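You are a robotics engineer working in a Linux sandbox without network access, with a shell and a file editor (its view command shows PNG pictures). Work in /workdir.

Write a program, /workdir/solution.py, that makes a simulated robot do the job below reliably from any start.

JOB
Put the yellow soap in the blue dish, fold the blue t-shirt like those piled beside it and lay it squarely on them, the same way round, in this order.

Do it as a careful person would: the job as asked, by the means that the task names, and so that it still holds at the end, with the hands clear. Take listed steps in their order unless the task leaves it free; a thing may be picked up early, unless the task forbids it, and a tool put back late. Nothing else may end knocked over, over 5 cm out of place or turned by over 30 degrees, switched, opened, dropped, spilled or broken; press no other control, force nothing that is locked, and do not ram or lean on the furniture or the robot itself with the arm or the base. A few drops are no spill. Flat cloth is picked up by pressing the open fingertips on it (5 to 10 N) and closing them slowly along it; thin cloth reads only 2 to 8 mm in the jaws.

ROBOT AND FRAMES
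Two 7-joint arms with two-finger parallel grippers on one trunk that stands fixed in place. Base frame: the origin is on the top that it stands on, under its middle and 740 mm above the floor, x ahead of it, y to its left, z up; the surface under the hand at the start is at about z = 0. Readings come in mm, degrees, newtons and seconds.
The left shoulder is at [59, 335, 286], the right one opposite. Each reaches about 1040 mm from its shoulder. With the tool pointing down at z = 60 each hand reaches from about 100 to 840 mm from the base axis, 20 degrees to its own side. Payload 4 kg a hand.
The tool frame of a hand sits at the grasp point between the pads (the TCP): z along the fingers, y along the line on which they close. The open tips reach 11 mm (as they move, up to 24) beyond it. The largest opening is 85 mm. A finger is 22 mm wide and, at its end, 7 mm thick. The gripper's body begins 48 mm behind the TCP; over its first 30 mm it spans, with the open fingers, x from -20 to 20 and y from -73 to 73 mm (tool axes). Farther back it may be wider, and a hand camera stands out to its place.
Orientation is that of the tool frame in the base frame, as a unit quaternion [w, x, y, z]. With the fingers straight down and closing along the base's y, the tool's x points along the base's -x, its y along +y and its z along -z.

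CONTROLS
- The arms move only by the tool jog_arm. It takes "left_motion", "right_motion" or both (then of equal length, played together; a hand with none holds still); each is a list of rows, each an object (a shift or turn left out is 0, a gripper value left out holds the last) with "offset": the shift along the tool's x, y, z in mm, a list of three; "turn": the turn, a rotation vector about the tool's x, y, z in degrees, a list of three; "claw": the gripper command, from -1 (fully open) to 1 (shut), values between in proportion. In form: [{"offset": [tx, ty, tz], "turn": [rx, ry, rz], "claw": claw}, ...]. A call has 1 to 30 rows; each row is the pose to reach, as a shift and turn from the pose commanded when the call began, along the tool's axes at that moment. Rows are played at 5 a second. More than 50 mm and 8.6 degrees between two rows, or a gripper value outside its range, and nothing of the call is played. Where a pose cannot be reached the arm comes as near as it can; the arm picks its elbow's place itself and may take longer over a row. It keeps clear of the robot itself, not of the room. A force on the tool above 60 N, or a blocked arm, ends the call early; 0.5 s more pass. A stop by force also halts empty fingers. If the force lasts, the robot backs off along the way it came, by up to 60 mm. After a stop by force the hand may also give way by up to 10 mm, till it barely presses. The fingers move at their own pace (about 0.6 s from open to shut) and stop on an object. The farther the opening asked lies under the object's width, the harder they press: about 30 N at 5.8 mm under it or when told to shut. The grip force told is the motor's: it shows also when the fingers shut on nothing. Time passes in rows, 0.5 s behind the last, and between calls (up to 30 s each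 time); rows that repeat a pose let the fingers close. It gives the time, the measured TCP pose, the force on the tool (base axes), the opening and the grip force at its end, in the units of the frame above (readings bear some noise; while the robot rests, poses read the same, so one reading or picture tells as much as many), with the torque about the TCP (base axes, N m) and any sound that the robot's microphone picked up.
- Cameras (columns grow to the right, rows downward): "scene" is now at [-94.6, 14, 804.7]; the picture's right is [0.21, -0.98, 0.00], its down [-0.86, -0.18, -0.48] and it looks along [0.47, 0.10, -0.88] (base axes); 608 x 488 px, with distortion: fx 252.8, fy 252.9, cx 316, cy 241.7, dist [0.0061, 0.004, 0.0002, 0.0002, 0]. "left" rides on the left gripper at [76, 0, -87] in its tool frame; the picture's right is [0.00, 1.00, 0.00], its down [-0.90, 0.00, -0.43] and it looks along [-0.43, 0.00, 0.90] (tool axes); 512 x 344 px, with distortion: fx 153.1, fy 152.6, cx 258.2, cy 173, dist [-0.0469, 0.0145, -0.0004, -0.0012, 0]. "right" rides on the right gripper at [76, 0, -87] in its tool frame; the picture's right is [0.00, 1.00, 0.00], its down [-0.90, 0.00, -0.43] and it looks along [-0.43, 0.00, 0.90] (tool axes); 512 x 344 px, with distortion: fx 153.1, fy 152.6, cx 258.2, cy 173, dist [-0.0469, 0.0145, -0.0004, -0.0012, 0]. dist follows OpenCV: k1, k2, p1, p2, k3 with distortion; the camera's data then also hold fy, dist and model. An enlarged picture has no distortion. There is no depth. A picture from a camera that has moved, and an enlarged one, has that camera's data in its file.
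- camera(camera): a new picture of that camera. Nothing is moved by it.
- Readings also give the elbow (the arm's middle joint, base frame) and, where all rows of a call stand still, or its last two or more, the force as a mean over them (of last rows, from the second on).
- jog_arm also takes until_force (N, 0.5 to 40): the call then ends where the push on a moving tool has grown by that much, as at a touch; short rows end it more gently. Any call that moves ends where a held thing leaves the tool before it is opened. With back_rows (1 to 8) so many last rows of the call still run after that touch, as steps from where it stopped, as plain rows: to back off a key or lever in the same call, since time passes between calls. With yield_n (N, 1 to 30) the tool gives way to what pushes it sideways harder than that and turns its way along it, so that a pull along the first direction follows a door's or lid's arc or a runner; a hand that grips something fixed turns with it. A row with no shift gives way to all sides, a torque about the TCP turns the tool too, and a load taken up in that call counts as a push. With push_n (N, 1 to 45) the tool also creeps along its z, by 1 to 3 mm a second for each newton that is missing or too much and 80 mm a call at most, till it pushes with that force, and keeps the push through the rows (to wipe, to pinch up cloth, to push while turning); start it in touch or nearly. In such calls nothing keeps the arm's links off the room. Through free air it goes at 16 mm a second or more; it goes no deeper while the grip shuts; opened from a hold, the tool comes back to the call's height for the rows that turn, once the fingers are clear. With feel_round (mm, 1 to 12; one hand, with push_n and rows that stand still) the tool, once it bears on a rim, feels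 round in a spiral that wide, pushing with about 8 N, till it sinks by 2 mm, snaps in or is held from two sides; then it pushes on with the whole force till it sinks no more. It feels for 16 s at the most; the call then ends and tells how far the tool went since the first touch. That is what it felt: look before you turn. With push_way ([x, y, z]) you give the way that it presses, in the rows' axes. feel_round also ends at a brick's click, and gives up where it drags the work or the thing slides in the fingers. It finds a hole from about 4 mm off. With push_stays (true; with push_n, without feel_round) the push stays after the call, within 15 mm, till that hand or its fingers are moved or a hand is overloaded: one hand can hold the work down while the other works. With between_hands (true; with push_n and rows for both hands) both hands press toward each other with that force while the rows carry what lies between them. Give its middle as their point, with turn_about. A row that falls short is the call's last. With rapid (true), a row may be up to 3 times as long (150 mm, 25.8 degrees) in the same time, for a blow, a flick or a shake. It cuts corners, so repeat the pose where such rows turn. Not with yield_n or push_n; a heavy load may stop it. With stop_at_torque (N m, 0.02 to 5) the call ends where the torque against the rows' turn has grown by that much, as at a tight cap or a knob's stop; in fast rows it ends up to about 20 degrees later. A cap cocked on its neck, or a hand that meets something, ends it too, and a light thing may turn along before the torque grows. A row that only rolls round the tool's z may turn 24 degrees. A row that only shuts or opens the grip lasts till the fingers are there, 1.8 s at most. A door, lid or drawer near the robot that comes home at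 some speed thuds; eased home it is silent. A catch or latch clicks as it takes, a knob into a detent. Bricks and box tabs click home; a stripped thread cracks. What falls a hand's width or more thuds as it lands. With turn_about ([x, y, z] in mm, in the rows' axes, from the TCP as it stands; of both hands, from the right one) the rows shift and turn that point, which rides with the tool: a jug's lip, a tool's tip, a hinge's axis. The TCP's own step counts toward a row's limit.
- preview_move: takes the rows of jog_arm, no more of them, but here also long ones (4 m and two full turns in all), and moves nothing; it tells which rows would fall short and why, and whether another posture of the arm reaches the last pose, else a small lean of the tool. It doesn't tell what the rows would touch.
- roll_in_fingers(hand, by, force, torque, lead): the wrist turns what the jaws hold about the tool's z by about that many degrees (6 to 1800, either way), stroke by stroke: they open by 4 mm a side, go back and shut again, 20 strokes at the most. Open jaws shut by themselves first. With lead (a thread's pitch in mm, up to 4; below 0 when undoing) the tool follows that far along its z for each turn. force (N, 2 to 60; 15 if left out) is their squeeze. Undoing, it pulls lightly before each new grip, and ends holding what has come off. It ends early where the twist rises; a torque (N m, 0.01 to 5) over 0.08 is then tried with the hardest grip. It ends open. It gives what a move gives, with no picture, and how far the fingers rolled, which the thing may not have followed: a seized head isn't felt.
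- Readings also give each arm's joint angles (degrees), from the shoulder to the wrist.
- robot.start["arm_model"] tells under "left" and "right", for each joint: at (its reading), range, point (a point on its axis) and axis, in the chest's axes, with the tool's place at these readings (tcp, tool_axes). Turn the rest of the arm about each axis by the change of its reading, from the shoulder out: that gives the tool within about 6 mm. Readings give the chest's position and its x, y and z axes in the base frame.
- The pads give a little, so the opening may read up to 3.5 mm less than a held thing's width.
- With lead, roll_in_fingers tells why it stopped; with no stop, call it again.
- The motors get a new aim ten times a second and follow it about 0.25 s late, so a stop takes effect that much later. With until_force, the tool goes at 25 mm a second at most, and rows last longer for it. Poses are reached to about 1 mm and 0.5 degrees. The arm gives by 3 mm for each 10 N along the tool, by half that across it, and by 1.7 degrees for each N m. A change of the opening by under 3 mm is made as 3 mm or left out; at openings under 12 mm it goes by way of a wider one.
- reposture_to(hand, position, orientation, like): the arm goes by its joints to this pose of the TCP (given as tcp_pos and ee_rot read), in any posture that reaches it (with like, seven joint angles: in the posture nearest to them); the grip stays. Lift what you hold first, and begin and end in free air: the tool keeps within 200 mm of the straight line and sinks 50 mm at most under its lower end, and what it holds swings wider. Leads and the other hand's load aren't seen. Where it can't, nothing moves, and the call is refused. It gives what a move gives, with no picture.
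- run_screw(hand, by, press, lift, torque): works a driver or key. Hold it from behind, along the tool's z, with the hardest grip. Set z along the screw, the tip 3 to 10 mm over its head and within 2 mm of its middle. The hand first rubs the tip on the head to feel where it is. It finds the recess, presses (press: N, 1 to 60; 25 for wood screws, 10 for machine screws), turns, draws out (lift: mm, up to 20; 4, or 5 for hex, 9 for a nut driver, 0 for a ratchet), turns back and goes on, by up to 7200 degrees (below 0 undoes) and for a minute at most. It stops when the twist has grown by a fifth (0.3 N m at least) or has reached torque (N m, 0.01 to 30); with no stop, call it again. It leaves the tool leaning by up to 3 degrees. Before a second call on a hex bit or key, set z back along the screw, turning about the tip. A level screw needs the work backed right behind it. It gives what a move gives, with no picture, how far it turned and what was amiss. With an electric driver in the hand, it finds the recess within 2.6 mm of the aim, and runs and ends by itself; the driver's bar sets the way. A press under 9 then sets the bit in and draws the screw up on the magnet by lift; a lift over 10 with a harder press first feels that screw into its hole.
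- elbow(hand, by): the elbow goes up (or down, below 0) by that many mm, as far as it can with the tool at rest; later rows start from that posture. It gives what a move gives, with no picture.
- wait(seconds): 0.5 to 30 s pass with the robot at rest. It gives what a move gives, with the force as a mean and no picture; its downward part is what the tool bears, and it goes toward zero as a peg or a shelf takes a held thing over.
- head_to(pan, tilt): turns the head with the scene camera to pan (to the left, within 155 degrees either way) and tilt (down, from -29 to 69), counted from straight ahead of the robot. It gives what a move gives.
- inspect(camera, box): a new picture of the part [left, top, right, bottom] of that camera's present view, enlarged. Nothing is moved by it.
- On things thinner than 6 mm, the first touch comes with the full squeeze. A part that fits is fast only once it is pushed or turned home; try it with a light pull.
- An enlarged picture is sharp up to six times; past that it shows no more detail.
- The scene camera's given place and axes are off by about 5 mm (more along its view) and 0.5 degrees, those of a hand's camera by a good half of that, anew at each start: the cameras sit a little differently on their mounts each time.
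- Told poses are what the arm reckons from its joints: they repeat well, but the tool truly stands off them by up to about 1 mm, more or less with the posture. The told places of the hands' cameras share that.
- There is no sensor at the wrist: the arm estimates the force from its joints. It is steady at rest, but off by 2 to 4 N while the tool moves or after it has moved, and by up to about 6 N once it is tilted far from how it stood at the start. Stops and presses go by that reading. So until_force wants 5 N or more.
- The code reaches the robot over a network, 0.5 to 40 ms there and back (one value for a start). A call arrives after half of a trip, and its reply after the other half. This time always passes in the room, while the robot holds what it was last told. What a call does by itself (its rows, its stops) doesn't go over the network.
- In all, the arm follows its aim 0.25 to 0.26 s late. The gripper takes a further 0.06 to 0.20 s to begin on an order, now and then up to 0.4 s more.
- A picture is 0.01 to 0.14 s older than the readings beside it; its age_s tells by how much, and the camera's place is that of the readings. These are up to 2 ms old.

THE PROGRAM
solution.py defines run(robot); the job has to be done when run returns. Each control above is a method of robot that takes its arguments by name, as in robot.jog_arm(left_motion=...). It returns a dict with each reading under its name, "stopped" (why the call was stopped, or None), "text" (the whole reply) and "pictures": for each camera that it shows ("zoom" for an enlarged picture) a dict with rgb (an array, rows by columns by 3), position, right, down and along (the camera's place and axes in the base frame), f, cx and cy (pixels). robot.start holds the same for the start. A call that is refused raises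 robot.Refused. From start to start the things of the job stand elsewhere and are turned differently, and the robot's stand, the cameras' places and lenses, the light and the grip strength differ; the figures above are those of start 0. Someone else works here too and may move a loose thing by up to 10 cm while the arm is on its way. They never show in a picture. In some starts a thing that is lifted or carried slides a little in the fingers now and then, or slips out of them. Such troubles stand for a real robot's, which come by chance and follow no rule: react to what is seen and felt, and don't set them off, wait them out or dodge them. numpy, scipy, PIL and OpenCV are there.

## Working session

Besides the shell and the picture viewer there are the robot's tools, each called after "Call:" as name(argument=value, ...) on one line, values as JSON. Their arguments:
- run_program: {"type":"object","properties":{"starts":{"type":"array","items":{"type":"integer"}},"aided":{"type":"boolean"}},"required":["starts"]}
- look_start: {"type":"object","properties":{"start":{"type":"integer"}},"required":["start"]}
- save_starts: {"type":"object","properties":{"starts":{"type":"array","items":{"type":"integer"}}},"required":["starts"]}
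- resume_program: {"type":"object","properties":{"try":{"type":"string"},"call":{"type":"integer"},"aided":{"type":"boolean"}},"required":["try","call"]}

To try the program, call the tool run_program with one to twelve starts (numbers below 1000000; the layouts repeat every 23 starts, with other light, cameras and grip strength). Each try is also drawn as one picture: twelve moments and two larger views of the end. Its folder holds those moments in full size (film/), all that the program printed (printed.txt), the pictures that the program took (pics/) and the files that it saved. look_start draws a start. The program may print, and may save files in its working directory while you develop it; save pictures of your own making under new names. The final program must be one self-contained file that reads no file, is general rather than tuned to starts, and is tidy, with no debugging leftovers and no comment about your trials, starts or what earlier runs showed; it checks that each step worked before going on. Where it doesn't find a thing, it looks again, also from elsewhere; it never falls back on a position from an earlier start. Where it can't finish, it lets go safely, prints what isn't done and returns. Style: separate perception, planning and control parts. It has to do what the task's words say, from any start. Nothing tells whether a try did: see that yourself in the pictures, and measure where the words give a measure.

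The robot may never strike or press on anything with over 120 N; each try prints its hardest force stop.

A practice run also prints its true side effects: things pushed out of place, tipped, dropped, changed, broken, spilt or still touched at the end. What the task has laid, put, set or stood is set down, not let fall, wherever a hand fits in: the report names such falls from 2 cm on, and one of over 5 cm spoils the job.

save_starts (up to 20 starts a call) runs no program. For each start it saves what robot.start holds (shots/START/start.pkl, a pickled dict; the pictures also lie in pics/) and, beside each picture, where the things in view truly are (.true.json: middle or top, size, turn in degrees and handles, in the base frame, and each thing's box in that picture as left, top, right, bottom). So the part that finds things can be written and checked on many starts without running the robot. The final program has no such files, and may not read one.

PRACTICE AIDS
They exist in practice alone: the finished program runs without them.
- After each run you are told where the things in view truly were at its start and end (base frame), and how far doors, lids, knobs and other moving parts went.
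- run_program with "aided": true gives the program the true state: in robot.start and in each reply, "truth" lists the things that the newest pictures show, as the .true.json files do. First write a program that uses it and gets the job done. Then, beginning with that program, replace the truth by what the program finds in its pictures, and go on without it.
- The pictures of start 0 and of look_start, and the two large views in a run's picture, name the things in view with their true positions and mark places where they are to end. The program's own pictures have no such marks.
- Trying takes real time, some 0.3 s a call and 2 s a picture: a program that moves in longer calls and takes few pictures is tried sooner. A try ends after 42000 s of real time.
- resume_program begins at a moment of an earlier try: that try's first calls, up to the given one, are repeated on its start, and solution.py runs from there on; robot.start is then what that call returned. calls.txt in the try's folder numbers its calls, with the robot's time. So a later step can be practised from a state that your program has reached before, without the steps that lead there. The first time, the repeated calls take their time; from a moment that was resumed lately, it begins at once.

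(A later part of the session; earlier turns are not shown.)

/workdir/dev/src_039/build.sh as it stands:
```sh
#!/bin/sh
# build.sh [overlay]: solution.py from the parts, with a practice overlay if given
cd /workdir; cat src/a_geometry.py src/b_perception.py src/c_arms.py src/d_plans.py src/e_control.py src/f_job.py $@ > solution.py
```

```bash
cd /workdir; cat src/e_control.py src/f_job.py
```

```text
# ======================================================================== control

MAX_ROWS = 30
POSTURE_TOLERANCE = 6.0
PINCH_PRESS, TURN_PRESS = 7.0, 10.0
OUT_OF_REACH = 'a pose was out of reach'


class Rig:
    """The robot's controls, in terms of poses in the base frame."""

    def __init__(self, robot):
        self.robot, self.readings = robot, robot.start
        self.arms = {hand: Arm(robot.start, hand) for hand in HANDS}
        self.camera_errors = {}

    def pose(self, hand):
        w, x, y, z = self.readings[hand + '_ee_rot']
        return Pose(np.array(self.readings[hand + '_tcp_pos'], float), Rotation.from_quat([x, y, z, w]))

    def poses(self):
        return {hand: self.pose(hand) for hand in HANDS}

    def joints(self):
        return {hand: np.array(self.readings[hand + '_joint angles'], float) for hand in HANDS}

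    def opening(self, hand):
        return self.readings[hand + '_grip_width']

    def view(self, hand, height):
        """What this hand's camera sees now, as a top view of the plane at this height."""
        balls = [ball for other, joints in self.joints().items()
                 for ball in list(zip(self.arms[other].balls(joints), BALL_RADII))[:20 if other == hand else None]]
        picture = self.robot.camera(camera=hand)['pictures'][hand]
        error = self.pose(hand).rotation.apply(self.camera_errors.get(hand, np.zeros(3)))
        return TopView({**picture, 'position': picture['position'] - error}, balls, height)

    def overview(self, height):
        """What the head's camera sees now, as a top view of the plane at this height."""
        return TopView(self.robot.camera(camera='scene')['pictures']['scene'], [], height, WHOLE_PICTURE)

    def row(self, hand, goal):
        start = self.pose(hand)
        back = start.rotation.inv()
        row = {'offset': back.apply(goal.position - start.position).tolist(),
               'turn': (back * goal.rotation).as_rotvec(degrees=True).tolist()}
        if goal.opening is not None:
            row['claw'] = float(np.clip(1 - 2 * goal.opening / FULL_OPENING, -1, 1))
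        return row

    def move(self, paths, step=45.0, **options):
        """Take the hands along their paths together. Gives why they were stopped, or None."""
        rows = in_steps(self.poses(), paths, step)
        while count := len(next(iter(rows.values()))):
            count = math.ceil(count / math.ceil(count / MAX_ROWS))
            motions = {hand + '_motion': [self.row(hand, pose) for pose in rows[hand][:count]] for hand in rows}
            self.readings = self.robot.jog_arm(**motions, **options)
            if self.readings['stopped']:
                return self.readings['stopped']
            miss = max(np.linalg.norm(self.pose(hand).position - rows[hand][count - 1].position) for hand in rows)
            if miss > 20 and 'push_n' not in options:
                return OUT_OF_REACH
            rows = in_steps(self.poses(), {hand: rows[hand][count:] for hand in rows}, 49.0, 8.5)
        return None

    def must_move(self, paths, step=45.0):
        if stopped := self.move(paths, step):
            raise Failure(stopped)

    def lift_clear(self):
        """Raise the hands that are low, straight up."""
        for _ in range(3):
            low = {hand: [pose.shifted((TRAVEL_HEIGHT - pose.position[2]) * UP)]
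                   for hand, pose in self.poses().items() if pose.position[2] < TRAVEL_HEIGHT - 15}
            if low:
                self.move(low)

    def take_posture(self, hand, pose, joints):
        if np.abs(self.joints()[hand] - joints).max() > POSTURE_TOLERANCE:
            x, y, z, w = pose.rotation.as_quat().tolist()
            with contextlib.suppress(self.robot.Refused):
                self.readings = self.robot.reposture_to(hand=hand, position=pose.position.tolist(),
                                                        orientation=[w, x, y, z], like=joints.tolist())

    def travel(self, hand, trip, sweep):
        """Take one hand through the air to the start of its sweep. Tells whether it is ready to follow it."""
        now, goal = self.pose(hand), sweep.path[0]
        if np.linalg.norm(now.position - goal.position) > 3 or now.angle_to(goal) > 2:
            self.take_posture(hand, trip.path[0], trip.joints[0])
            self.move({hand: trip.path + [goal]}, 49.0)
        self.take_posture(hand, goal, sweep.joints[0])
        ahead = self.arms[hand].sweep(self.joints()[hand], sweep.path)
        return (np.linalg.norm(self.pose(hand).position - goal.position) < 8
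                and ahead is not None and ahead.room > min(sweep.room - SAFE_ROOM, 0))

    def approach(self, paths, may_flip=True):
        """Bring the hands to the starts of their paths, a hand without one to rest."""
        count = len(next(iter(paths.values())))
        paths = {hand: paths.get(hand) or [rest_pose(self.arms[hand])] * count for hand in HANDS}
        self.lift_clear()
        sweeps, room = choose_postures(self.arms, self.joints(), paths, may_flip)
        if room < -10:
            raise Failure('the arms cannot reach there')
        for attempt in range(3):
            trips, way = choose_trips(self.arms, self.joints(), self.poses(), sweeps)
            if attempt or way < min(SAFE_ROOM, room - 5):
                self.withdraw()
                trips, _ = choose_trips(self.arms, self.joints(), self.poses(), sweeps)
            if all(self.travel(hand, trip, sweeps[hand]) for hand, trip in trips.items()):
                return
        raise Failure('the arms found no way there')

    def withdraw(self):
        """Take both hands to their places of rest."""
        self.lift_clear()
        paths = {hand: [rest_pose(self.arms[hand])] for hand in HANDS}
        sweeps, _ = choose_postures(self.arms, self.joints(), paths, may_flip=False)
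        if sweeps is None:
            raise Failure('the arms cannot reach their places of rest')
        for hand, trip in choose_trips(self.arms, self.joints(), self.poses(), sweeps)[0].items():
            self.travel(hand, trip, sweeps[hand])

    def look(self, hand, spot, distance, height, facing=None):
        """A top view of the plane at this height, from this far above the spot."""
        self.approach({hand: [camera_pose(self.arms[hand], spot, height + distance, facing)]}, may_flip=False)
        return self.view(hand, height)

    def feel_down(self, hand, depth, step=4.0):
        """Lower the hand by this much at most. Tells whether it met something."""
        return self.move({hand: [self.pose(hand).shifted(-depth * UP)]}, step, until_force=6) is not None

    def let_go(self, hands=HANDS, opening=60.0):
        """Open the fingers where they are, and go up."""
        self.move({hand: [self.pose(hand).shifted(0, max(opening, self.opening(hand)))] * 2 for hand in hands})
        self.lift_clear()

    def set_down(self):
        """Lower whatever a hand still holds until it rests, and let go of it."""
        holding = [hand for hand in HANDS if self.opening(hand) > 1.0 and self.readings[hand + '_finger_force'] > 1.5]
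        if holding:
            depth = min(self.pose(hand).position[2] for hand in holding) - 30
            self.move({hand: [self.pose(hand).shifted(-max(depth, 0) * UP)] for hand in holding}, 5.0, until_force=6)
            self.let_go(holding)

    def stage(self, paths, name):
        """The poses of this stage of a move of cloth, with the fingers in the order in which they are now."""
        stages = {hand: getattr(path, name) for hand, path in paths.items()}
        return {hand: [pose.flipped() for pose in poses] if poses[0].angle_to(self.pose(hand)) > 90 else poses
                for hand, poses in stages.items()}

    def holds_cloth(self, hand):
        return 1.0 < self.opening(hand) < 25.0

    def reach_cloth(self, paths):
        """Bring the fingertips down on the cloth."""
        self.approach({hand: path.outline() for hand, path in paths.items()})
        self.must_move(self.stage(paths, 'reach'), 30.0)

    def take_cloth(self, paths):
        """Pinch the cloth and lift it a little. Unless every hand then has a good hold, all let go again."""
        self.move(self.stage(paths, 'pinch'), push_n=PINCH_PRESS)
        if all(map(self.holds_cloth, paths)):
            self.carry(self.stage(paths, 'lift'))
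        if all(map(self.holds_cloth, paths)):
            return True
        self.let_go(paths)
        return False

    def put_cloth(self, paths):
        self.carry(self.stage(paths, 'carry'))
        if any(map(self.holds_cloth, paths)):
            self.move(self.stage(paths, 'release'), 25.0)
        else:
            self.let_go(paths)

    def move_cloth(self, paths):
        self.reach_cloth(paths)
        if self.take_cloth(paths):
            self.put_cloth(paths)

    def carry(self, paths):
        """Follow the paths for as long as a hand holds the cloth, leaving out poses that cannot be reached."""
        while stopped := self.move(paths, 35.0):
            holding = [hand for hand in paths if self.holds_cloth(hand)]
            if not holding:
                return
            if len(holding) == len(paths) and stopped != OUT_OF_REACH:
                raise Failure(stopped)
            done = 1 + np.argmin([np.linalg.norm(pose.position - self.pose(holding[0]).position)
                                  for pose in paths[holding[0]]])
            if done == len(paths[holding[0]]):
                return
            paths = {hand: path[done:] for hand, path in paths.items()}

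    def slide_cloth(self, paths):
        """Press the open fingertips on the cloth, and take it along over the table."""
        self.reach_cloth(paths)
        self.move(self.stage(paths, 'carry'), push_n=TURN_PRESS)
        self.lift_clear()


# ======================================================================== the job

LOOKOUTS = ((340, 470), (320, 0), (340, -470), (180, 640), (430, 230), (430, -230), (180, -640))
LOOKOUT_HEIGHT, LOOKING_REACH, PILE_DISTANCE = 500.0, 520.0, 350.0
LARGEST_CAMERA_ERROR = 15.0
TRIES, SOAP_TRIES = 4, 12


def hand_for(spot):
    return 'left' if spot[1] > 180 else 'right'


class Job:
    def __init__(self, robot):
        self.rig = Rig(robot)
        self.survey = []
        self.pile = self.cloth = self.shirt_yaw = self.hem_line = None

    # ------------------------------------------------------------ looking

    def leads(self, find, height, hint):
        """Places worth a close look: the hint, then what pictures from high up show, the earlier ones first."""
        if hint is not None:
            yield hint
        fresh = (self.look_out(np.array([*spot, 0.0])) for spot in LOOKOUTS)
        for view in itertools.chain(list(self.survey), fresh):
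            if sighting := find(view.at(height)):
                yield sighting.box.origin

    def look_out(self, spot):
        self.survey.insert(0, self.rig.look(hand_for(spot), spot, LOOKOUT_HEIGHT, 0.0))
        return self.survey[0]

    def viewer(self, spot):
        """The hand to look at the spot with: the one whose camera is calibrated, if it can get there."""
        return next((hand for hand in self.rig.camera_errors
                     if np.linalg.norm(flat(spot - self.rig.arms[hand].shoulder)) < LOOKING_REACH), hand_for(spot))

    def locate(self, name, find, height, distance, hint=None, facing=None):
        """See the whole thing from right above it."""
        for spot in self.leads(find, height, hint):
            for attempt in range(3):
                try:
                    view = self.rig.look(self.viewer(spot), spot, distance * (1 + 0.07 * attempt), height, facing)
                except Failure:
                    break
                if (sighting := find(view)) is None:
                    break
                if sighting.patch.whole and np.linalg.norm(sighting.box.origin - flat(spot)) < 0.25 * distance:
                    return sighting
                spot = sighting.box.origin
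        raise Failure(f'the {name} was not found')

    def locate_pile(self):
        height = self.pile.top if self.pile else PILE_GUESS
        sighting = self.locate('pile', find_pile, height - PILE_EDGE, PILE_DISTANCE, self.pile and self.pile.origin)
        self.pile = replace(sighting.box, top=height)
        return sighting

    def locate_cloth(self, height, distance, hint=None, facing=0.0):
        self.cloth = self.locate('blue t-shirt', find_cloth, height, distance, hint, facing)
        return self.cloth.patch

    def measure_pile(self):
        """Find the pile, and feel how high it is."""
        sighting = self.locate_pile()
        hand, spot = hand_for(self.pile.origin), self.pile.point(0.2 * self.pile.length, 0)
        above = fingertip_pose(spot + (PILE_GUESS + 45) * UP, np.cross(spot - self.rig.arms[hand].shoulder, UP), 0)
        self.rig.approach({hand: [above.shifted(60 * UP), above]})
        self.rig.must_move({hand: [replace(self.rig.pose(hand), position=above.position)]})
        if not self.rig.feel_down(hand, PILE_GUESS + 40):
            raise Failure('the top of the pile was not felt')
        top = self.rig.pose(hand).position[2] - above.position[2] + PILE_GUESS + 45
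        self.pile = replace((find_pile(sighting.view.at(top - PILE_EDGE)) or sighting).box, top=top)

    def calibrate_camera(self):
        """Two looks at the pile, the hand turned opposite ways, disagree by twice the error in the camera's place."""
        spot, hand = self.pile.origin, hand_for(self.pile.origin)
        outward = azimuth(spot - self.rig.arms[hand].shoulder)
        with contextlib.suppress(Failure):
            first, second = (find_pile(self.rig.look(hand, spot, PILE_DISTANCE, self.pile.top - PILE_EDGE, facing))
                             for facing in (outward + 90, outward - 90))
            if first and second and first.patch.whole and second.patch.whole:
                error = (second.box.origin - first.box.origin) / 2
                if np.linalg.norm(error) < LARGEST_CAMERA_ERROR:
                    self.rig.camera_errors[hand] = self.rig.pose(hand).rotation.inv().apply(error)

    # ------------------------------------------------------------ the soap

    def put_soap_in_dish(self):
        self.measure_pile()
        self.calibrate_camera()
        dish_spot = soap_spot = None
        for _ in range(SOAP_TRIES):
            dish = self.locate('dish', find_dish, DISH_TOP, 210, dish_spot)
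            if soap_lies_in(dish):
                return
            if nearby := find_soap(dish.view.at(SOAP_TOP)):
                soap_spot = nearby.box.origin
            soap = self.locate('soap', find_soap, SOAP_TOP, 200, soap_spot).box
            dish_spot, soap_spot = dish.box.origin, soap.origin
            hand = hand_for(soap.origin)
            outward = azimuth(dish_spot - self.rig.arms[hand].shoulder)
            dish = dish.box.facing(outward + np.clip(wrap(azimuth(dish_spot - soap_spot) - outward), -45, 45))
            if soap := self.pick_soap(hand, soap.facing(outward + wrap(dish.yaw - outward) / 2), dish):
                self.place_soap(hand, soap, dish)
        raise Failure('the soap did not come to lie in the dish')

    def pick_soap(self, hand, soap, dish):
        """Gives where the bar lay, if it is now in the fingers."""
        rig = self.rig
        rig.approach({hand: [camera_pose(rig.arms[hand], soap.origin, 210, soap.yaw)]}, may_flip=False)
        rig.must_move({hand: [camera_pose(rig.arms[hand], soap.origin, 175, soap.yaw)] * 2})
        again = find_soap(rig.view(hand, SOAP_TOP))
        if again is None or not again.patch.whole or abs(wrap(again.box.yaw - soap.yaw, 180)) > 30:
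            return None
        soap = again.box.facing(soap.yaw)
        opening = min(soap.width + (12 if dish.outside(soap.origin) < 10 else 24), FULL_OPENING)
        rig.must_move({hand: [replace(soap_hold(soap, height, soap.width), opening=opening) for height in (70, 48)]})
        rig.feel_down(hand, 48 - SOAP_GRIP_HEIGHT)
        rig.move({hand: [rig.pose(hand).shifted(0, 0)] * 2})
        if not 0.5 * soap.width < rig.opening(hand) < soap.width + 8:
            rig.let_go([hand], opening)
            return None
        return soap

    def place_soap(self, hand, soap, dish):
        """Carry the bar low, see that the dish is still there, and feel the bar down into it, or else back."""
        rig, width = self.rig, self.rig.opening(hand)
        gripped = rig.pose(hand).position[2] - soap_hold(soap, 0, width).position[2]
        high = gripped + soap_lift(soap, dish, self.pile)
        short_of_dish = soap_hold(dish, high, width).shifted(-(CAMERA_OFFSET[0] + 5) * dish.along)
        if not rig.move({hand: [soap_hold(soap, high, width), short_of_dish, short_of_dish]}, 30.0):
            goal = dish if dish_is_at(rig.view(hand, DISH_TOP), dish) else soap
            rig.move({hand: [soap_hold(goal, high, width), soap_hold(goal, gripped + 32, width)]}, 25.0)
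        if rig.opening(hand) > width - 10:
            rig.feel_down(hand, rig.pose(hand).position[2] - soap_hold(dish, 2, width).position[2], 3.0)
        rig.let_go([hand], width + 9)

    # ------------------------------------------------------------ the shirt

    def fold_shirt(self):
        self.fold_sides()
        self.fold_hem()

    def fold_sides(self):
        """Fold both sides in, to a little under the pile's width, as the folds spread when the shirt is lifted.

        The first fold also draws the shirt in between the arms.
        """
        outline = self.locate_cloth(3, 540).outline
        yaw = mirror_axis(outline)
        left, right = (side_edge(outline, Frame(np.zeros(3), yaw), side) for side in (1, -1))
        body = Frame((left.origin + right.origin) / 2, left.yaw + wrap(right.yaw - left.yaw) / 2)
        self.shirt_yaw, self.hem_line = body.yaw, body.origin[0]
        neck = body.point(body.local(outline)[:, 0].min(), 0)
        first = -1 if neck[1] > 0 else 1
        flap = body.local(left.origin)[1] - (self.pile.width - SPREAD) / 2
        self.fold_side(first, flap, first * 10 - neck[1])
        self.fold_side(-first, flap, 0.0)

    def fold_side(self, side, flap, drag):
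        """Fold in a flap this wide, having drawn the shirt to the left by `drag`."""
        def edge_on(which):
            edge = side_edge(self.cloth.patch.outline, Frame(np.zeros(3), self.shirt_yaw), which)
            return Frame(edge.point(-self.pile.length, 0), edge.yaw)

        near, far = edge_on(side), edge_on(-side)
        remaining, skew = far.local(near.origin)[1] - side * flap, wrap(near.yaw - far.yaw)
        goal = far.origin[1] + drag
        for _ in range(TRIES):
            outline, far = self.cloth.patch.outline, edge_on(-side)
            shift = np.array([0, goal - far.origin[1] if drag else 0, 0])
            corner, cuff = find_hem_corner(outline, self.shirt_yaw, side), find_cuff(outline, self.shirt_yaw, side)
            paths = plan_side_fold(corner, cuff, Frame(far.point(0, remaining), far.yaw + skew), side, shift)
            if not paths:
                return
            self.rig.move_cloth(paths)
            self.locate_cloth(6, 540, far.point(0, remaining / 2) + shift)
        raise Failure('a side of the shirt did not stay folded')

    def fold_hem(self):
        """Fold the strip in half. The head's camera tells how it swings as it is drawn ahead, before the fold."""
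        for _ in range(TRIES):
            strip, outline = fit_box(self.cloth.patch, self.shirt_yaw), self.cloth.patch.outline
            paths = plan_hem_fold(strip, outline)
            self.rig.reach_cloth(paths)
            before = self.rig.overview(8)
            if self.rig.take_cloth(paths):
                self.rig.put_cloth(plan_hem_fold(strip, outline, find_swing(before, self.rig.overview(8), strip)))
            outline = self.locate_cloth(12, 380, strip.point(-strip.length / 8, 0)).outline
            self.shirt_yaw = strip.yaw
            if np.ptp(strip.local(outline)[:, 0]) < 1.4 * self.pile.length:
                return
        raise Failure('the hem did not stay folded')

    def pile_shirt(self):
        self.turn_packet()
        pile = self.lay_packet()
        if fault := find_fault(self.cloth, pile):
            raise Failure(fault)

    def turn_packet(self):
        """Turn the folded shirt on the table, so that its folded edge faces the robot."""
        hand = OTHER[hand_for(self.pile.origin)]
        packet = fit_packet(self.cloth.patch, self.shirt_yaw)
        goal = np.array([self.hem_line - packet.length / 2 - 10, 100 * np.sign(self.pile.origin[1]), 0])
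        angle = -SIDE[hand] * 180 - packet.yaw
        for _ in range(TRIES):
            self.rig.slide_cloth({hand: plan_turn(packet, goal, angle)})
            packet = fit_packet(self.locate_cloth(12, 380, goal), -0.1 * angle)
            angle, self.shirt_yaw = -packet.yaw, packet.yaw
            if abs(angle) < 15 and np.linalg.norm(packet.origin - goal) < 40:
                return
        raise Failure('the folded shirt could not be turned')

    def lay_packet(self):
        """Take the folded shirt over to the pile. Gives the last sighting of the bare pile."""
        for _ in range(TRIES):
            pile = self.locate_pile()
            packet, outline = fit_packet(self.cloth.patch, self.shirt_yaw), self.cloth.patch.outline
            self.rig.move_cloth({hand: plan_lay(self.rig.arms, hand, packet, outline, self.pile) for hand in HANDS})
            self.locate_cloth(self.pile.top + 16, 330, self.pile.origin, facing=None)
            if self.pile.outside(self.cloth.box.origin) < 0:
                return pile
            left_behind = fit_packet(self.locate_cloth(12, 380, packet.origin), packet.yaw)
            if np.linalg.norm(left_behind.origin - packet.origin) > 50:
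                raise Failure('the folded shirt slipped out on the way')
        raise Failure('the folded shirt could not be gripped')


def run(robot):
    job = Job(robot)
    steps = [('putting the soap in the dish', job.put_soap_in_dish), ('folding the t-shirt', job.fold_shirt),
             ('laying the t-shirt squarely on the pile', job.pile_shirt)]
    try:
        while steps:
            steps[0][1]()
            steps.pop(0)
    except (Failure, robot.Refused) as why:
        print(f"Not done: {', '.join(name for name, _ in steps)} ({why}).")
    finally:
        for tidy_up in (job.rig.set_down, job.rig.withdraw):
            with contextlib.suppress(Failure, robot.Refused):
                tidy_up()
```

```bash
cd /workdir; cat dev/o_v11.py dev/layroom.py dev/log.py; cat dev/chk2.py dev/fin.py
```

```text
TABLE = {}
for ks, v in (((69, 12, 63), (24., 28.)), ((36, 73, 74, 10, 8), (47., 28.)), ((65, 0, 2, 16), (56., 36.))):
    for k in ks: TABLE[k] = dict(PACKET_MARGIN=v[0], PACKET_LEAN=v[1])
def which(robot):
    for s in TABLE:
        st = pickle.load(open(f'/workdir/shots/{s}/start.pkl', 'rb'))
        if np.allclose(st['pictures']['scene']['position'], robot.start['pictures']['scene']['position'], atol=0.3) and np.allclose(st['left_tcp_pos'], robot.start['left_tcp_pos'], atol=1): return s
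V = {}
_init = Job.__init__
def init(self, robot): _init(self, robot); V['job'] = self
Job.__init__ = init
def state(rig, name):
    if 'Fake' in type(rig.robot.r).__name__: return
    T = tips(rig); F = V['job'].pile
    zoom_at(rig, name, (T['left'] + T['right']) / 2 - 110 * UP, 70); snap(rig, name + 'R', 'right')
    t = TRUTH.get('blue t-shirt'); L = lambda q: rr([*F.local(np.array(q)), q[2]])
    if t and 'neck' in t: log('STATE', name, 'tips', *[L(T[h]) for h in HANDS], 'centre', L(t['centre']), 'neck', L(t['neck']), 'own', *map(L, t['own_corners']), 'top', t['top_z'])
def put_cloth(self, paths):
    stage = self.stage(paths, 'carry')
    if len(stage.get('left', [])) > 15:
        self.carry({h: p[:-9] for h, p in stage.items()}); state(self, 'hang')
        self.carry({h: p[-8:] for h, p in stage.items()})
    else:
        self.carry(stage)
    if any(map(self.holds_cloth, paths)):
        self.move(self.stage(paths, 'release'), 25.0)
    else:
        self.let_go(paths)
Rig.put_cloth = put_cloth
_run = run
def run(robot):
    s = which(robot); v = TABLE.get(s, {}); globals().update(v); log('START', s); log('VARIANT', *v.values())
    try: _run(Spy(robot))
    except Exception: log(traceback.format_exc())
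"""layroom.py FILE: room for the lay on the piles of all recent runs"""
import sys, glob, pickle, os
sys.path.insert(0,'/workdir/dev')
import chk2, importlib.util, numpy as np
spec=importlib.util.spec_from_file_location('sol',sys.argv[1]); m=importlib.util.module_from_spec(spec); sys.modules['sol']=m; spec.loader.exec_module(m)
if not os.path.exists('/tmp/piles.pkl'):
    P={}
    for run in ('030','031'):
        for d in sorted(glob.glob(f'/workdir/runs/{run}_start*')):
            s=int(d.split('start')[-1]); b=chk2.last_views(run,s)[1].box; P[s]=(b.origin,b.yaw)
    pickle.dump(P,open('/tmp/piles.pkl','wb'))
P=pickle.load(open('/tmp/piles.pkl','rb'))
st=pickle.load(open('/workdir/shots/0/start.pkl','rb')); arms={h:m.Arm(st,h) for h in m.HANDS}; J={h:arms[h].at for h in m.HANDS}
packet=m.Box(np.array([442.,100,0]),-3,238,195,20); c=[packet.point(a*119,b*97) for a,b in ((1,1),(1,-1),(-1,-1),(-1,1))]
outline=np.concatenate([np.linspace(a,b,80) for a,b in zip(c,c[1:]+c[:1])])[:,:2]; out=[]
for s,(o,yaw) in P.items():
    pile=m.Box(o,yaw,232,208,41); paths={h:m.plan_lay(arms,h,packet,outline,pile) for h in m.HANDS}
    b,r=m.choose_postures(arms,J,{h:p.outline() for h,p in paths.items()})
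    p=paths['right'].carry[11]; w=p.rotation.apply(m.UP); pl=paths['left'].carry[11].rotation.apply(m.UP)
    out.append(f"{s}:{r:.0f}(R {np.degrees(np.arcsin(w@pile.across)):.0f}/{np.degrees(np.arcsin(-w@pile.along)):.0f} L {np.degrees(np.arcsin(pl@pile.across)):.0f}/{np.degrees(np.arcsin(-pl@pile.along)):.0f})")
print(*out,sep='  ')


# ---- practice overlay: logging
import time, pickle, builtins, traceback, os
T0 = time.time(); _LOG = open('log.txt', 'w', buffering=1); TRUTH = {}; STATE = {'n': 0}
def log(*a): builtins.print(*a, file=_LOG)
def rr(x): return np.round(np.asarray(x, float)).astype(int).tolist()
class Spy:
    def __init__(s, r): s.r = r; s.start = r.start; s.Refused = r.Refused
    def __getattr__(s, k):
        def call(**kw):
            STATE['n'] += 1
            try: rep = getattr(s.r, k)(**kw)
            except s.r.Refused as e:
                log(STATE['n'], k, 'REFUSED', e); raise
            for t in rep.get('truth') or []: TRUTH[t['name']] = t
            if 'clock' in rep and k != 'camera':
                hs = [h for h in HANDS if h + '_motion' in kw or kw.get('hand') == h]
                log(STATE['n'], k[:3], f"t={rep['clock']} real={time.time()-T0:.0f}", *[f"{h[0].upper()}{rr(rep[h+'_tcp_pos'])} F{rr(rep[h+'_wrist_force'])} w={rep[h+'_grip_width']} g={rep[h+'_finger_force']}" for h in hs], f"E{round(rep['left_elbow'][0])}",
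                    *[x for x in kw if 'motion' not in x and k == 'jog_arm'], rep['stopped'] or '', *[l for l in rep['text'].split('\n') if 'reach' in l or 'short' in l or 'would' in l or 'ound' in l])
            return rep
        return call
_locate = Job.locate
def locate(self, name, *a, **k):
    s = _locate(self, name, *a, **k); b = s.box
    t = TRUTH.get({'pile': 'folded red t-shirt', 'dish': 'blue dish', 'soap': 'yellow soap'}.get(name, name))
    log('SEEN', name, rr(b.origin[:2]), rr([b.yaw, b.length, b.width]), 'truth', t and {k: (rr(v) if not isinstance(v, str) else v) for k, v in t.items() if k != 'name' and not isinstance(v, dict)})
    if 't-shirt' in name:
        STATE['v'] = STATE.get('v', 0) + 1
        pickle.dump({'picture': s.view.picture, 'balls': s.view.balls, 'height': s.view.height, 'truth': dict(TRUTH), 'box': (b.origin, b.yaw)}, open(f'cloth{STATE["v"]}.pkl', 'wb'))
    return s
Job.locate = locate
def which(robot):
    for s in range(20):
        if np.allclose(pickle.load(open(f'/workdir/shots/{s}/start.pkl', 'rb'))['left_tcp_pos'], robot.start['left_tcp_pos'], atol=1): return s
def snap(rig, name, cam='scene'):
    if 'Fake' in type(rig.robot.r).__name__: return
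    p = rig.robot.camera(camera=cam)['pictures'][cam]; cv2.imwrite(f'v_{name}.png', p['rgb'][:, :, ::-1])
def zoom_at(rig, name, point, half=60, cam='scene'):
    if 'Fake' in type(rig.robot.r).__name__: return
    p = rig.robot.start['pictures'][cam]; d = point - np.array(p['position'])
    c = p['cx'] + p['f'] * (d @ p['right']) / (d @ p['along']); r = p['cy'] + p['f'] * (d @ p['down']) / (d @ p['along'])
    p = rig.robot.inspect(camera=cam, box=[max(int(c - half), 0), max(int(r - half), 0), int(c + half), int(r + half)])['pictures']['zoom']; cv2.imwrite(f'v_{name}.png', p['rgb'][:, :, ::-1])
def tips(rig): return {h: p.position + 24 * p.rotation.apply(UP) for h, p in rig.poses().items()}
def sample(rig, name, frame=None):
    T = tips(rig); mid = (T['left'] + T['right']) / 2
    zoom_at(rig, name, mid - 100 * UP, 80); t = TRUTH.get('blue t-shirt')
    F = frame or Frame(mid, azimuth(T['left'] - T['right']) - 90)
    if t and 'neck' in t: log('SAMPLE', name, rig.readings['clock'], 'tips', *[rr([*F.local(T[h]), T[h][2]]) for h in HANDS], 'neck', rr([*F.local(np.array(t['neck'])), t['neck'][2]]), 'own', *[rr([*F.local(np.array(q)), q[2]]) for q in t['own_corners']])
"""chk2.py RUN starts: find_fault on the saved pictures (works for unaided runs too)"""
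import sys, glob, json, pickle
sys.path.insert(0,'/workdir/dev')
exec(open('/workdir/src/a_geometry.py').read()+open('/workdir/src/b_perception.py').read()+open('/workdir/dev/extra.py').read())
r=lambda x: np.round(x).astype(int).tolist()
def load(f):
    p=json.load(open(f[:-3]+'json')); p['rgb']=cv2.imread(f)[:,:,::-1].copy(); return p
def last_views(run,s):
    fs=[f for f in sorted(glob.glob(f'/workdir/runs/{run}_start{s}/pics/*.png')) if f.endswith(('left.png','right.png')) and '/000_' not in f]
    shirt=find_cloth(TopView(load(fs[-1]),[],57))
    for f in fs[::-1][1:]:
        pile=find_pile(TopView(load(f),[],31))
        if pile and pile.patch.whole: return shirt,pile
if __name__=='__main__':
  for s in sys.argv[2:]:
    shirt,pile=last_views(sys.argv[1],s); b=fit_packet(shirt.patch,pile.box.yaw); o=shirt.patch.outline
    E=pile.box.extents(pile.patch.outline); low,high=pile.box.extents(o)-E
    print(s,'pile',r(E[1]-E[0]),'low',r(low),'high',r(high),'size',r(high-low),'fit',r([b.length,b.width]),r([b.length-pile.box.length,b.width-pile.box.width]),'yaw',r(b.yaw-pile.box.yaw),'stick',r(b.outside(o[b.local(o)[:,0]>-b.length/2]).max()),find_fault(shirt,pile))
"""fin.py RUN starts: the last picture of each try as a top view in the frame of the pile as last seen"""
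import sys; sys.path.insert(0,'/workdir/dev')
from chk2 import last_views
from cl import *
ims=[]; size,rad=380,170
for s in sys.argv[2:]:
    shirt,pile=last_views(sys.argv[1],s); im,px=crop(shirt.view.picture,pile.box.origin,pile.box.yaw,57,rad,size/2/rad); im=cv2.resize(im,(size,size))
    g=im.astype(np.float32); m=np.percentile(g[size//3:2*size//3,size//3:2*size//3,1],70); im=np.clip(255*(g/m*0.8)**1.6,0,255).astype(np.uint8)
    for q in pile.patch.outline[::4]: cv2.circle(im,px(np.r_[q,0]),0,(0,255,0),-1)
    cv2.putText(im,s,(2,14),0,.5,(255,255,0)); ims.append(im)
while len(ims)%4: ims.append(ims[0]*0)
cv2.imwrite('/workdir/dev/m.png',np.vstack([np.hstack(ims[i:i+4]) for i in range(0,len(ims),4)])[:,:,::-1])
```

```bash
cd /workdir; nproc; mkdir -p /tmp/v; for c in "36 28" "50 32" "50 36" "54 36" "56 40" "56 36"; do set -- $c; sed "s/^PACKET_MARGIN, PACKET_STUB, PACKET_LEAN, PACKET_DRAG = .*/PACKET_MARGIN, PACKET_STUB, PACKET_LEAN, PACKET_DRAG = $1.0, 22.0, $2.0, 13.0/" solution.py > /tmp/v/s_$1_$2.py; (python dev/layroom.py /tmp/v/s_$1_$2.py > /tmp/v/o_$1_$2.txt 2>&1 &) ; done; sleep 100; for f in /tmp/v/o_*.txt; do echo $f; cat $f; done
```

```text
2
/tmp/v/o_36_28.txt
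/tmp/v/o_50_32.txt
/tmp/v/o_50_36.txt
/tmp/v/o_54_36.txt
/tmp/v/o_56_36.txt
/tmp/v/o_56_40.txt
```

```bash
sleep 90; for f in /tmp/v/o_*.txt; do echo $f; cat $f; done; ps aux | grep layroom | wc -l
```

```text
/tmp/v/o_36_28.txt
/tmp/v/o_50_32.txt
/tmp/v/o_50_36.txt
/tmp/v/o_54_36.txt
/tmp/v/o_56_36.txt
/tmp/v/o_56_40.txt
7
```

```bash
sleep 120; for f in /tmp/v/o_*.txt; do echo $f; cat $f; done; ps aux | grep layroom | head
```

```text
/tmp/v/o_36_28.txt
200:31(R 26/56 L 0/0)  201:34(R 36/6 L 0/0)  202:34(R 36/25 L 0/0)  203:34(R 36/18 L 0/0)  204:32(R 26/59 L 0/0)  205:28(R 22/59 L 0/0)  206:34(R 24/51 L 0/0)  207:32(R 30/54 L 0/0)  208:34(R 36/28 L 0/0)  209:34(R 34/26 L 0/0)  210:29(R 30/31 L 0/0)  211:34(R 30/40 L 0/0)  212:45(R 30/-2 L 0/0)  213:34(R 28/30 L 0/0)  214:32(R 22/44 L 0/0)  215:34(R 34/13 L 0/0)  216:34(R 28/36 L 0/0)  217:34(R 30/53 L 0/0)  218:34(R 34/26 L 0/0)  219:29(R 28/38 L 0/0)  220:33(R 28/43 L 0/0)  221:31(R 38/43 L 0/0)  222:32(R 34/29 L 0/0)  223:31(R 26/54 L 0/0)
/tmp/v/o_50_32.txt
200:13(R 28/41 L 0/0)  201:41(R 36/5 L 0/0)  202:30(R 38/22 L 0/0)  203:42(R 36/13 L 0/0)  204:14(R 30/54 L 0/0)  205:10(R 26/47 L 0/0)  206:20(R 26/44 L 0/0)  207:14(R 32/53 L 0/0)  208:16(R 38/23 L 0/0)  209:16(R 36/25 L 0/0)  210:14(R 32/31 L 0/0)  211:16(R 32/35 L 0/0)  212:43(R 32/-2 L 0/0)  213:16(R 30/27 L 0/0)  214:13(R 24/36 L 0/0)  215:42(R 34/10 L 0/0)  216:12(R 32/30 L 0/0)  217:16(R 32/42 L 0/0)  218:30(R 34/20 L 0/0)  219:16(R 30/37 L 0/0)  220:14(R 32/41 L 0/0)  221:31(R 40/42 L 0/0)  222:16(R 36/30 L 0/0)  223:13(R 28/39 L 0/0)
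/tmp/v/o_50_36.txt
200:21(R 28/41 L 0/0)  201:34(R 36/5 L 0/0)  202:30(R 38/22 L 0/0)  203:34(R 36/13 L 0/0)  204:23(R 30/54 L 0/0)  205:22(R 26/47 L 0/0)  206:23(R 26/44 L 0/0)  207:24(R 32/53 L 0/0)  208:24(R 38/23 L 0/0)  209:26(R 36/25 L 0/0)  210:24(R 34/31 L 0/0)  211:25(R 32/35 L 0/0)  212:34(R 36/0 L 0/0)  213:19(R 30/27 L 0/0)  214:22(R 24/36 L 0/0)  215:34(R 34/10 L 0/0)  216:22(R 32/30 L 0/0)  217:23(R 32/42 L 0/0)  218:26(R 34/20 L 0/0)  219:22(R 30/37 L 0/0)  220:21(R 32/41 L 0/0)  221:29(R 40/42 L 0/0)  222:26(R 36/30 L 0/0)  223:21(R 28/39 L 0/0)
/tmp/v/o_54_36.txt
200:14(R 30/40 L 0/0)  201:34(R 36/5 L 0/0)  202:29(R 38/20 L 0/0)  203:34(R 38/13 L 0/0)  204:15(R 30/54 L 0/0)  205:15(R 28/46 L 0/0)  206:25(R 28/43 L 0/0)  207:18(R 32/53 L 0/0)  208:19(R 38/23 L 0/0)  209:18(R 36/24 L 0/0)  210:16(R 34/31 L 0/0)  211:16(R 32/35 L 0/0)  212:34(R 36/0 L 0/0)  213:12(R 32/27 L 0/0)  214:19(R 24/34 L 0/0)  215:34(R 34/10 L 0/0)  216:18(R 32/28 L 0/0)  217:16(R 34/41 L 0/0)  218:26(R 36/21 L 0/0)  219:15(R 32/38 L 0/0)  220:16(R 32/39 L 0/0)  221:28(R 40/41 L 0/0)  222:18(R 38/29 L 0/0)  223:18(R 30/39 L 0/0)
/tmp/v/o_56_36.txt
200:11(R 30/39 L 0/0)  201:34(R 38/5 L 0/0)  202:29(R 38/20 L 0/0)  203:34(R 38/13 L 0/0)  204:12(R 30/53 L 0/0)  205:10(R 28/44 L 0/0)  206:24(R 28/41 L 0/0)  207:14(R 32/53 L 0/0)  208:19(R 38/23 L 0/0)  209:14(R 36/24 L 0/0)  210:12(R 34/29 L 0/0)  211:12(R 34/34 L 0/0)  212:34(R 36/0 L 0/0)  213:8(R 32/27 L 0/0)  214:19(R 26/35 L 0/0)  215:34(R 36/10 L 0/0)  216:14(R 32/27 L 0/0)  217:14(R 34/38 L 0/0)  218:26(R 36/19 L 0/0)  219:11(R 32/36 L 0/0)  220:12(R 32/41 L 0/0)  221:27(R 40/38 L 0/0)  222:14(R 38/29 L 0/0)  223:8(R 30/37 L 0/0)
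/tmp/v/o_56_40.txt
200:21(R 30/39 L 0/0)  201:26(R 40/5 L 0/0)  202:26(R 38/20 L 0/0)  203:26(R 38/13 L 0/0)  204:20(R 30/53 L 0/0)  205:16(R 28/44 L 0/0)  206:24(R 28/41 L 0/0)  207:23(R 32/53 L 0/0)  208:23(R 38/23 L 0/0)  209:22(R 36/24 L 0/0)  210:19(R 34/29 L 0/0)  211:19(R 34/34 L 0/0)  212:26(R 40/0 L 0/0)  213:21(R 32/27 L 0/0)  214:19(R 26/35 L 0/0)  215:26(R 36/10 L 0/0)  216:22(R 32/27 L 0/0)  217:20(R 34/38 L 0/0)  218:23(R 36/19 L 0/0)  219:22(R 32/36 L 0/0)  220:21(R 32/41 L 0/0)  221:26(R 40/38 L 0/0)  222:22(R 38/29 L 0/0)  223:21(R 30/37 L 0/0)
agent     8559  0.0  0.0   4320  2672 ?        S    20:05   0:00 grep layroom
```

```bash
cd /workdir; python dev/chk2.py 039 224 225 226 227 228 229 230 231 232 233 234 235; echo; python dev/chk2.py 040 69 12 63 36 73 74 10 8 65 0 2 16; python dev/fin.py 040 69 12 63 36 73 74 10 8 65 0 2 16
```

```text
224 pile [236, 214] low [-11, 6] high [9, 5] size [19, -1] fit [240, 204] [6, -5] yaw -3 stick 7 None
225 pile [230, 210] low [-5, 0] high [9, -5] size [14, -5] fit [228, 187] [1, -18] yaw 6 stick 15 None
226 pile [236, 216] low [-1, 0] high [8, 0] size [9, 0] fit [235, 207] [2, -3] yaw 0 stick 4 None
227 pile [236, 216] low [-11, -11] high [11, 0] size [22, 11] fit [245, 213] [11, 1] yaw 3 stick 8 None
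228 pile [238, 215] low [-10, -8] high [8, -1] size [18, 6] fit [243, 205] [9, -6] yaw 4 stick 6 None
229 pile [233, 212] low [-6, 10] high [5, 0] size [10, -10] fit [234, 194] [4, -13] yaw -2 stick 4 None
230 pile [237, 215] low [-6, 4] high [5, 2] size [11, -2] fit [237, 204] [4, -6] yaw -1 stick 5 None
231 pile [240, 217] low [-7, -5] high [1, 0] size [8, 5] fit [240, 212] [3, 0] yaw 0 stick 7 None
232 pile [235, 213] low [-13, -5] high [11, 8] size [24, 12] fit [244, 209] [13, 1] yaw -1 stick 9 None
233 pile [237, 213] low [-8, -5] high [1, -3] size [10, 2] fit [238, 202] [5, -7] yaw 3 stick 9 None
234 pile [235, 211] low [-3, 2] high [9, -5] size [12, -7] fit [234, 194] [3, -12] yaw 2 stick 6 None
235 pile [236, 216] low [-7, -13] high [12, -7] size [19, 6] fit [244, 206] [11, -4] yaw 1 stick 14 None

69 pile [236, 214] low [0, 1] high [5, -3] size [6, -4] fit [231, 197] [-1, -12] yaw 1 stick 9 None
12 pile [238, 216] low [-15, -7] high [8, 6] size [23, 13] fit [250, 214] [15, 2] yaw 0 stick 9 None
63 pile [239, 218] low [-8, -6] high [6, 7] size [14, 14] fit [239, 213] [3, 0] yaw -5 stick 14 None
36 pile [242, 218] low [-10, -10] high [3, 2] size [14, 13] fit [246, 217] [8, 3] yaw 2 stick 8 None
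73 pile [237, 215] low [-14, 0] high [11, -3] size [25, -2] fit [247, 204] [14, -7] yaw 1 stick 6 None
74 pile [253, 228] low [7, -28] high [-8, 11] size [-15, 39] fit [202, 243] [-15, 51] yaw 11 stick 14 it does not lie the same way round as the others
10 pile [234, 214] low [-12, 5] high [13, 6] size [25, 1] fit [250, 202] [18, -8] yaw -5 stick 10 None
8 pile [237, 218] low [-10, 7] high [6, -2] size [17, -9] fit [243, 194] [9, -18] yaw -2 stick 11 None
65 pile [236, 217] low [-13, 15] high [5, -7] size [18, -23] fit [241, 189] [9, -21] yaw -1 stick 4 None
0 pile [233, 215] low [-10, -3] high [3, -1] size [14, 3] fit [237, 205] [7, -4] yaw 0 stick 10 None
2 pile [236, 213] low [-7, 9] high [7, 4] size [14, -5] fit [239, 200] [6, -10] yaw 0 stick 5 None
16 pile [240, 217] low [-4, -8] high [7, -3] size [11, 5] fit [239, 212] [2, -1] yaw 3 stick 6 None
```

View /workdir/dev/m.png

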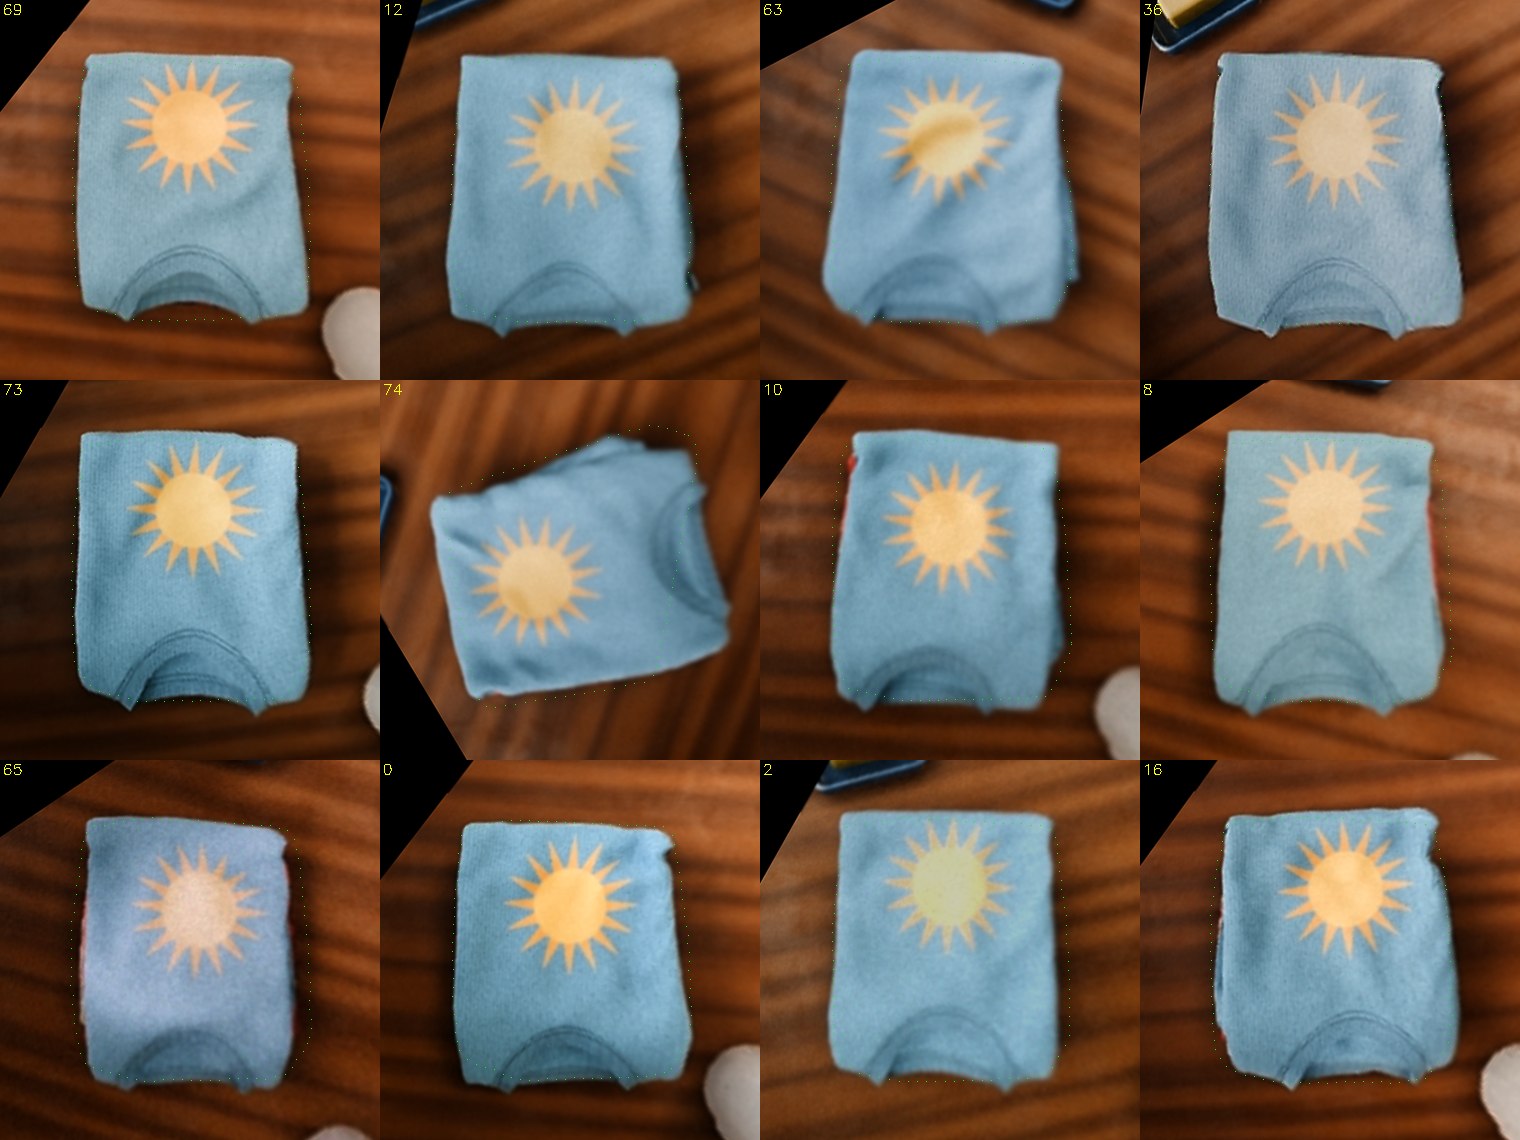

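```bash
cd /workdir; grep -E "SEEN pile|SEEN blue" runs/040_start74/log.txt | tail -3 | cut -c1-420; ls runs/040_start74/pics | grep png | tail -6
sed -i 's/^PACKET_MARGIN, PACKET_STUB, PACKET_LEAN, PACKET_DRAG = .*/PACKET_MARGIN, PACKET_STUB, PACKET_LEAN, PACKET_DRAG = 55.0, 22.0, 38.0, 13.0/; s/^SPREAD, HEM_TAPER = .*/SPREAD, HEM_TAPER = 4.5, 5.5/' src/d_plans.py
src/build.sh; diff solution.py dev/solution_039.py; md5sum solution.py; cp solution.py dev/solution_041.py
mkdir -p /tmp/f; cd /tmp/f; for n in 0 5; do timeout 280 python /workdir/dev/fake3.py $n 2>&1 | tail -4; done
```

```text
SEEN blue t-shirt [445, 101] [0, 248, 208] truth {'centre': [432, 100, 12], 'corners': [[324, 15, 13], [539, 0, 8], [555, 177, 4], [330, 196, 18]], 'top_z': 39, 'own_corners': [[550, 73, 5], [552, 110, 4], [462, 49, 6], [472, 153, 9]], 'lies_open': 0, 'neck': [553, 92, 2]}
SEEN pile [249, 544] [31, 235, 212] truth {'centre': [248, 542, 31], 'size': [215, 244, 21], 'yaw': 122, 'tilt': 0, 'foot_top_z': [21, 41]}
SEEN blue t-shirt [252, 546] [0, 290, 270] truth {'centre': [257, 547, 55], 'corners': [[97, 559, 44], [189, 404, 44], [388, 520, 62], [308, 675, 61]], 'top_z': 82, 'own_corners': [[202, 442, 43], [159, 538, 46], [235, 486, 67], [196, 569, 53]], 'lies_open': 0, 'neck': [139, 484, 38]}
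117_left.png
132_left.png
136_left.png
148_zoom.png
149_right.png
158_left.png
671c671
< SPREAD, HEM_TAPER = 4.5, 5.5
---
> SPREAD, HEM_TAPER = 7.5, 5.5
673c673
< PACKET_MARGIN, PACKET_STUB, PACKET_LEAN, PACKET_DRAG = 55.0, 22.0, 38.0, 13.0
---
> PACKET_MARGIN, PACKET_STUB, PACKET_LEAN, PACKET_DRAG = 36.0, 22.0, 28.0, 13.0
7069b688b84a492ca60193c2404e8b8c  solution.py
0 time 316 [118, 153, 194, 233, 294] calls 104 repostures 31 cpu 14 back (-77, 13) wide (702, 101) low (194, 92) ['call 52 gap 10 limit 38', 'call 53 gap 11 limit 46']
5 time 317 [117, 155, 196, 235, 294] calls 105 repostures 32 cpu 13 back (-130, 6) wide (791, 98) low (194, 93) []
```

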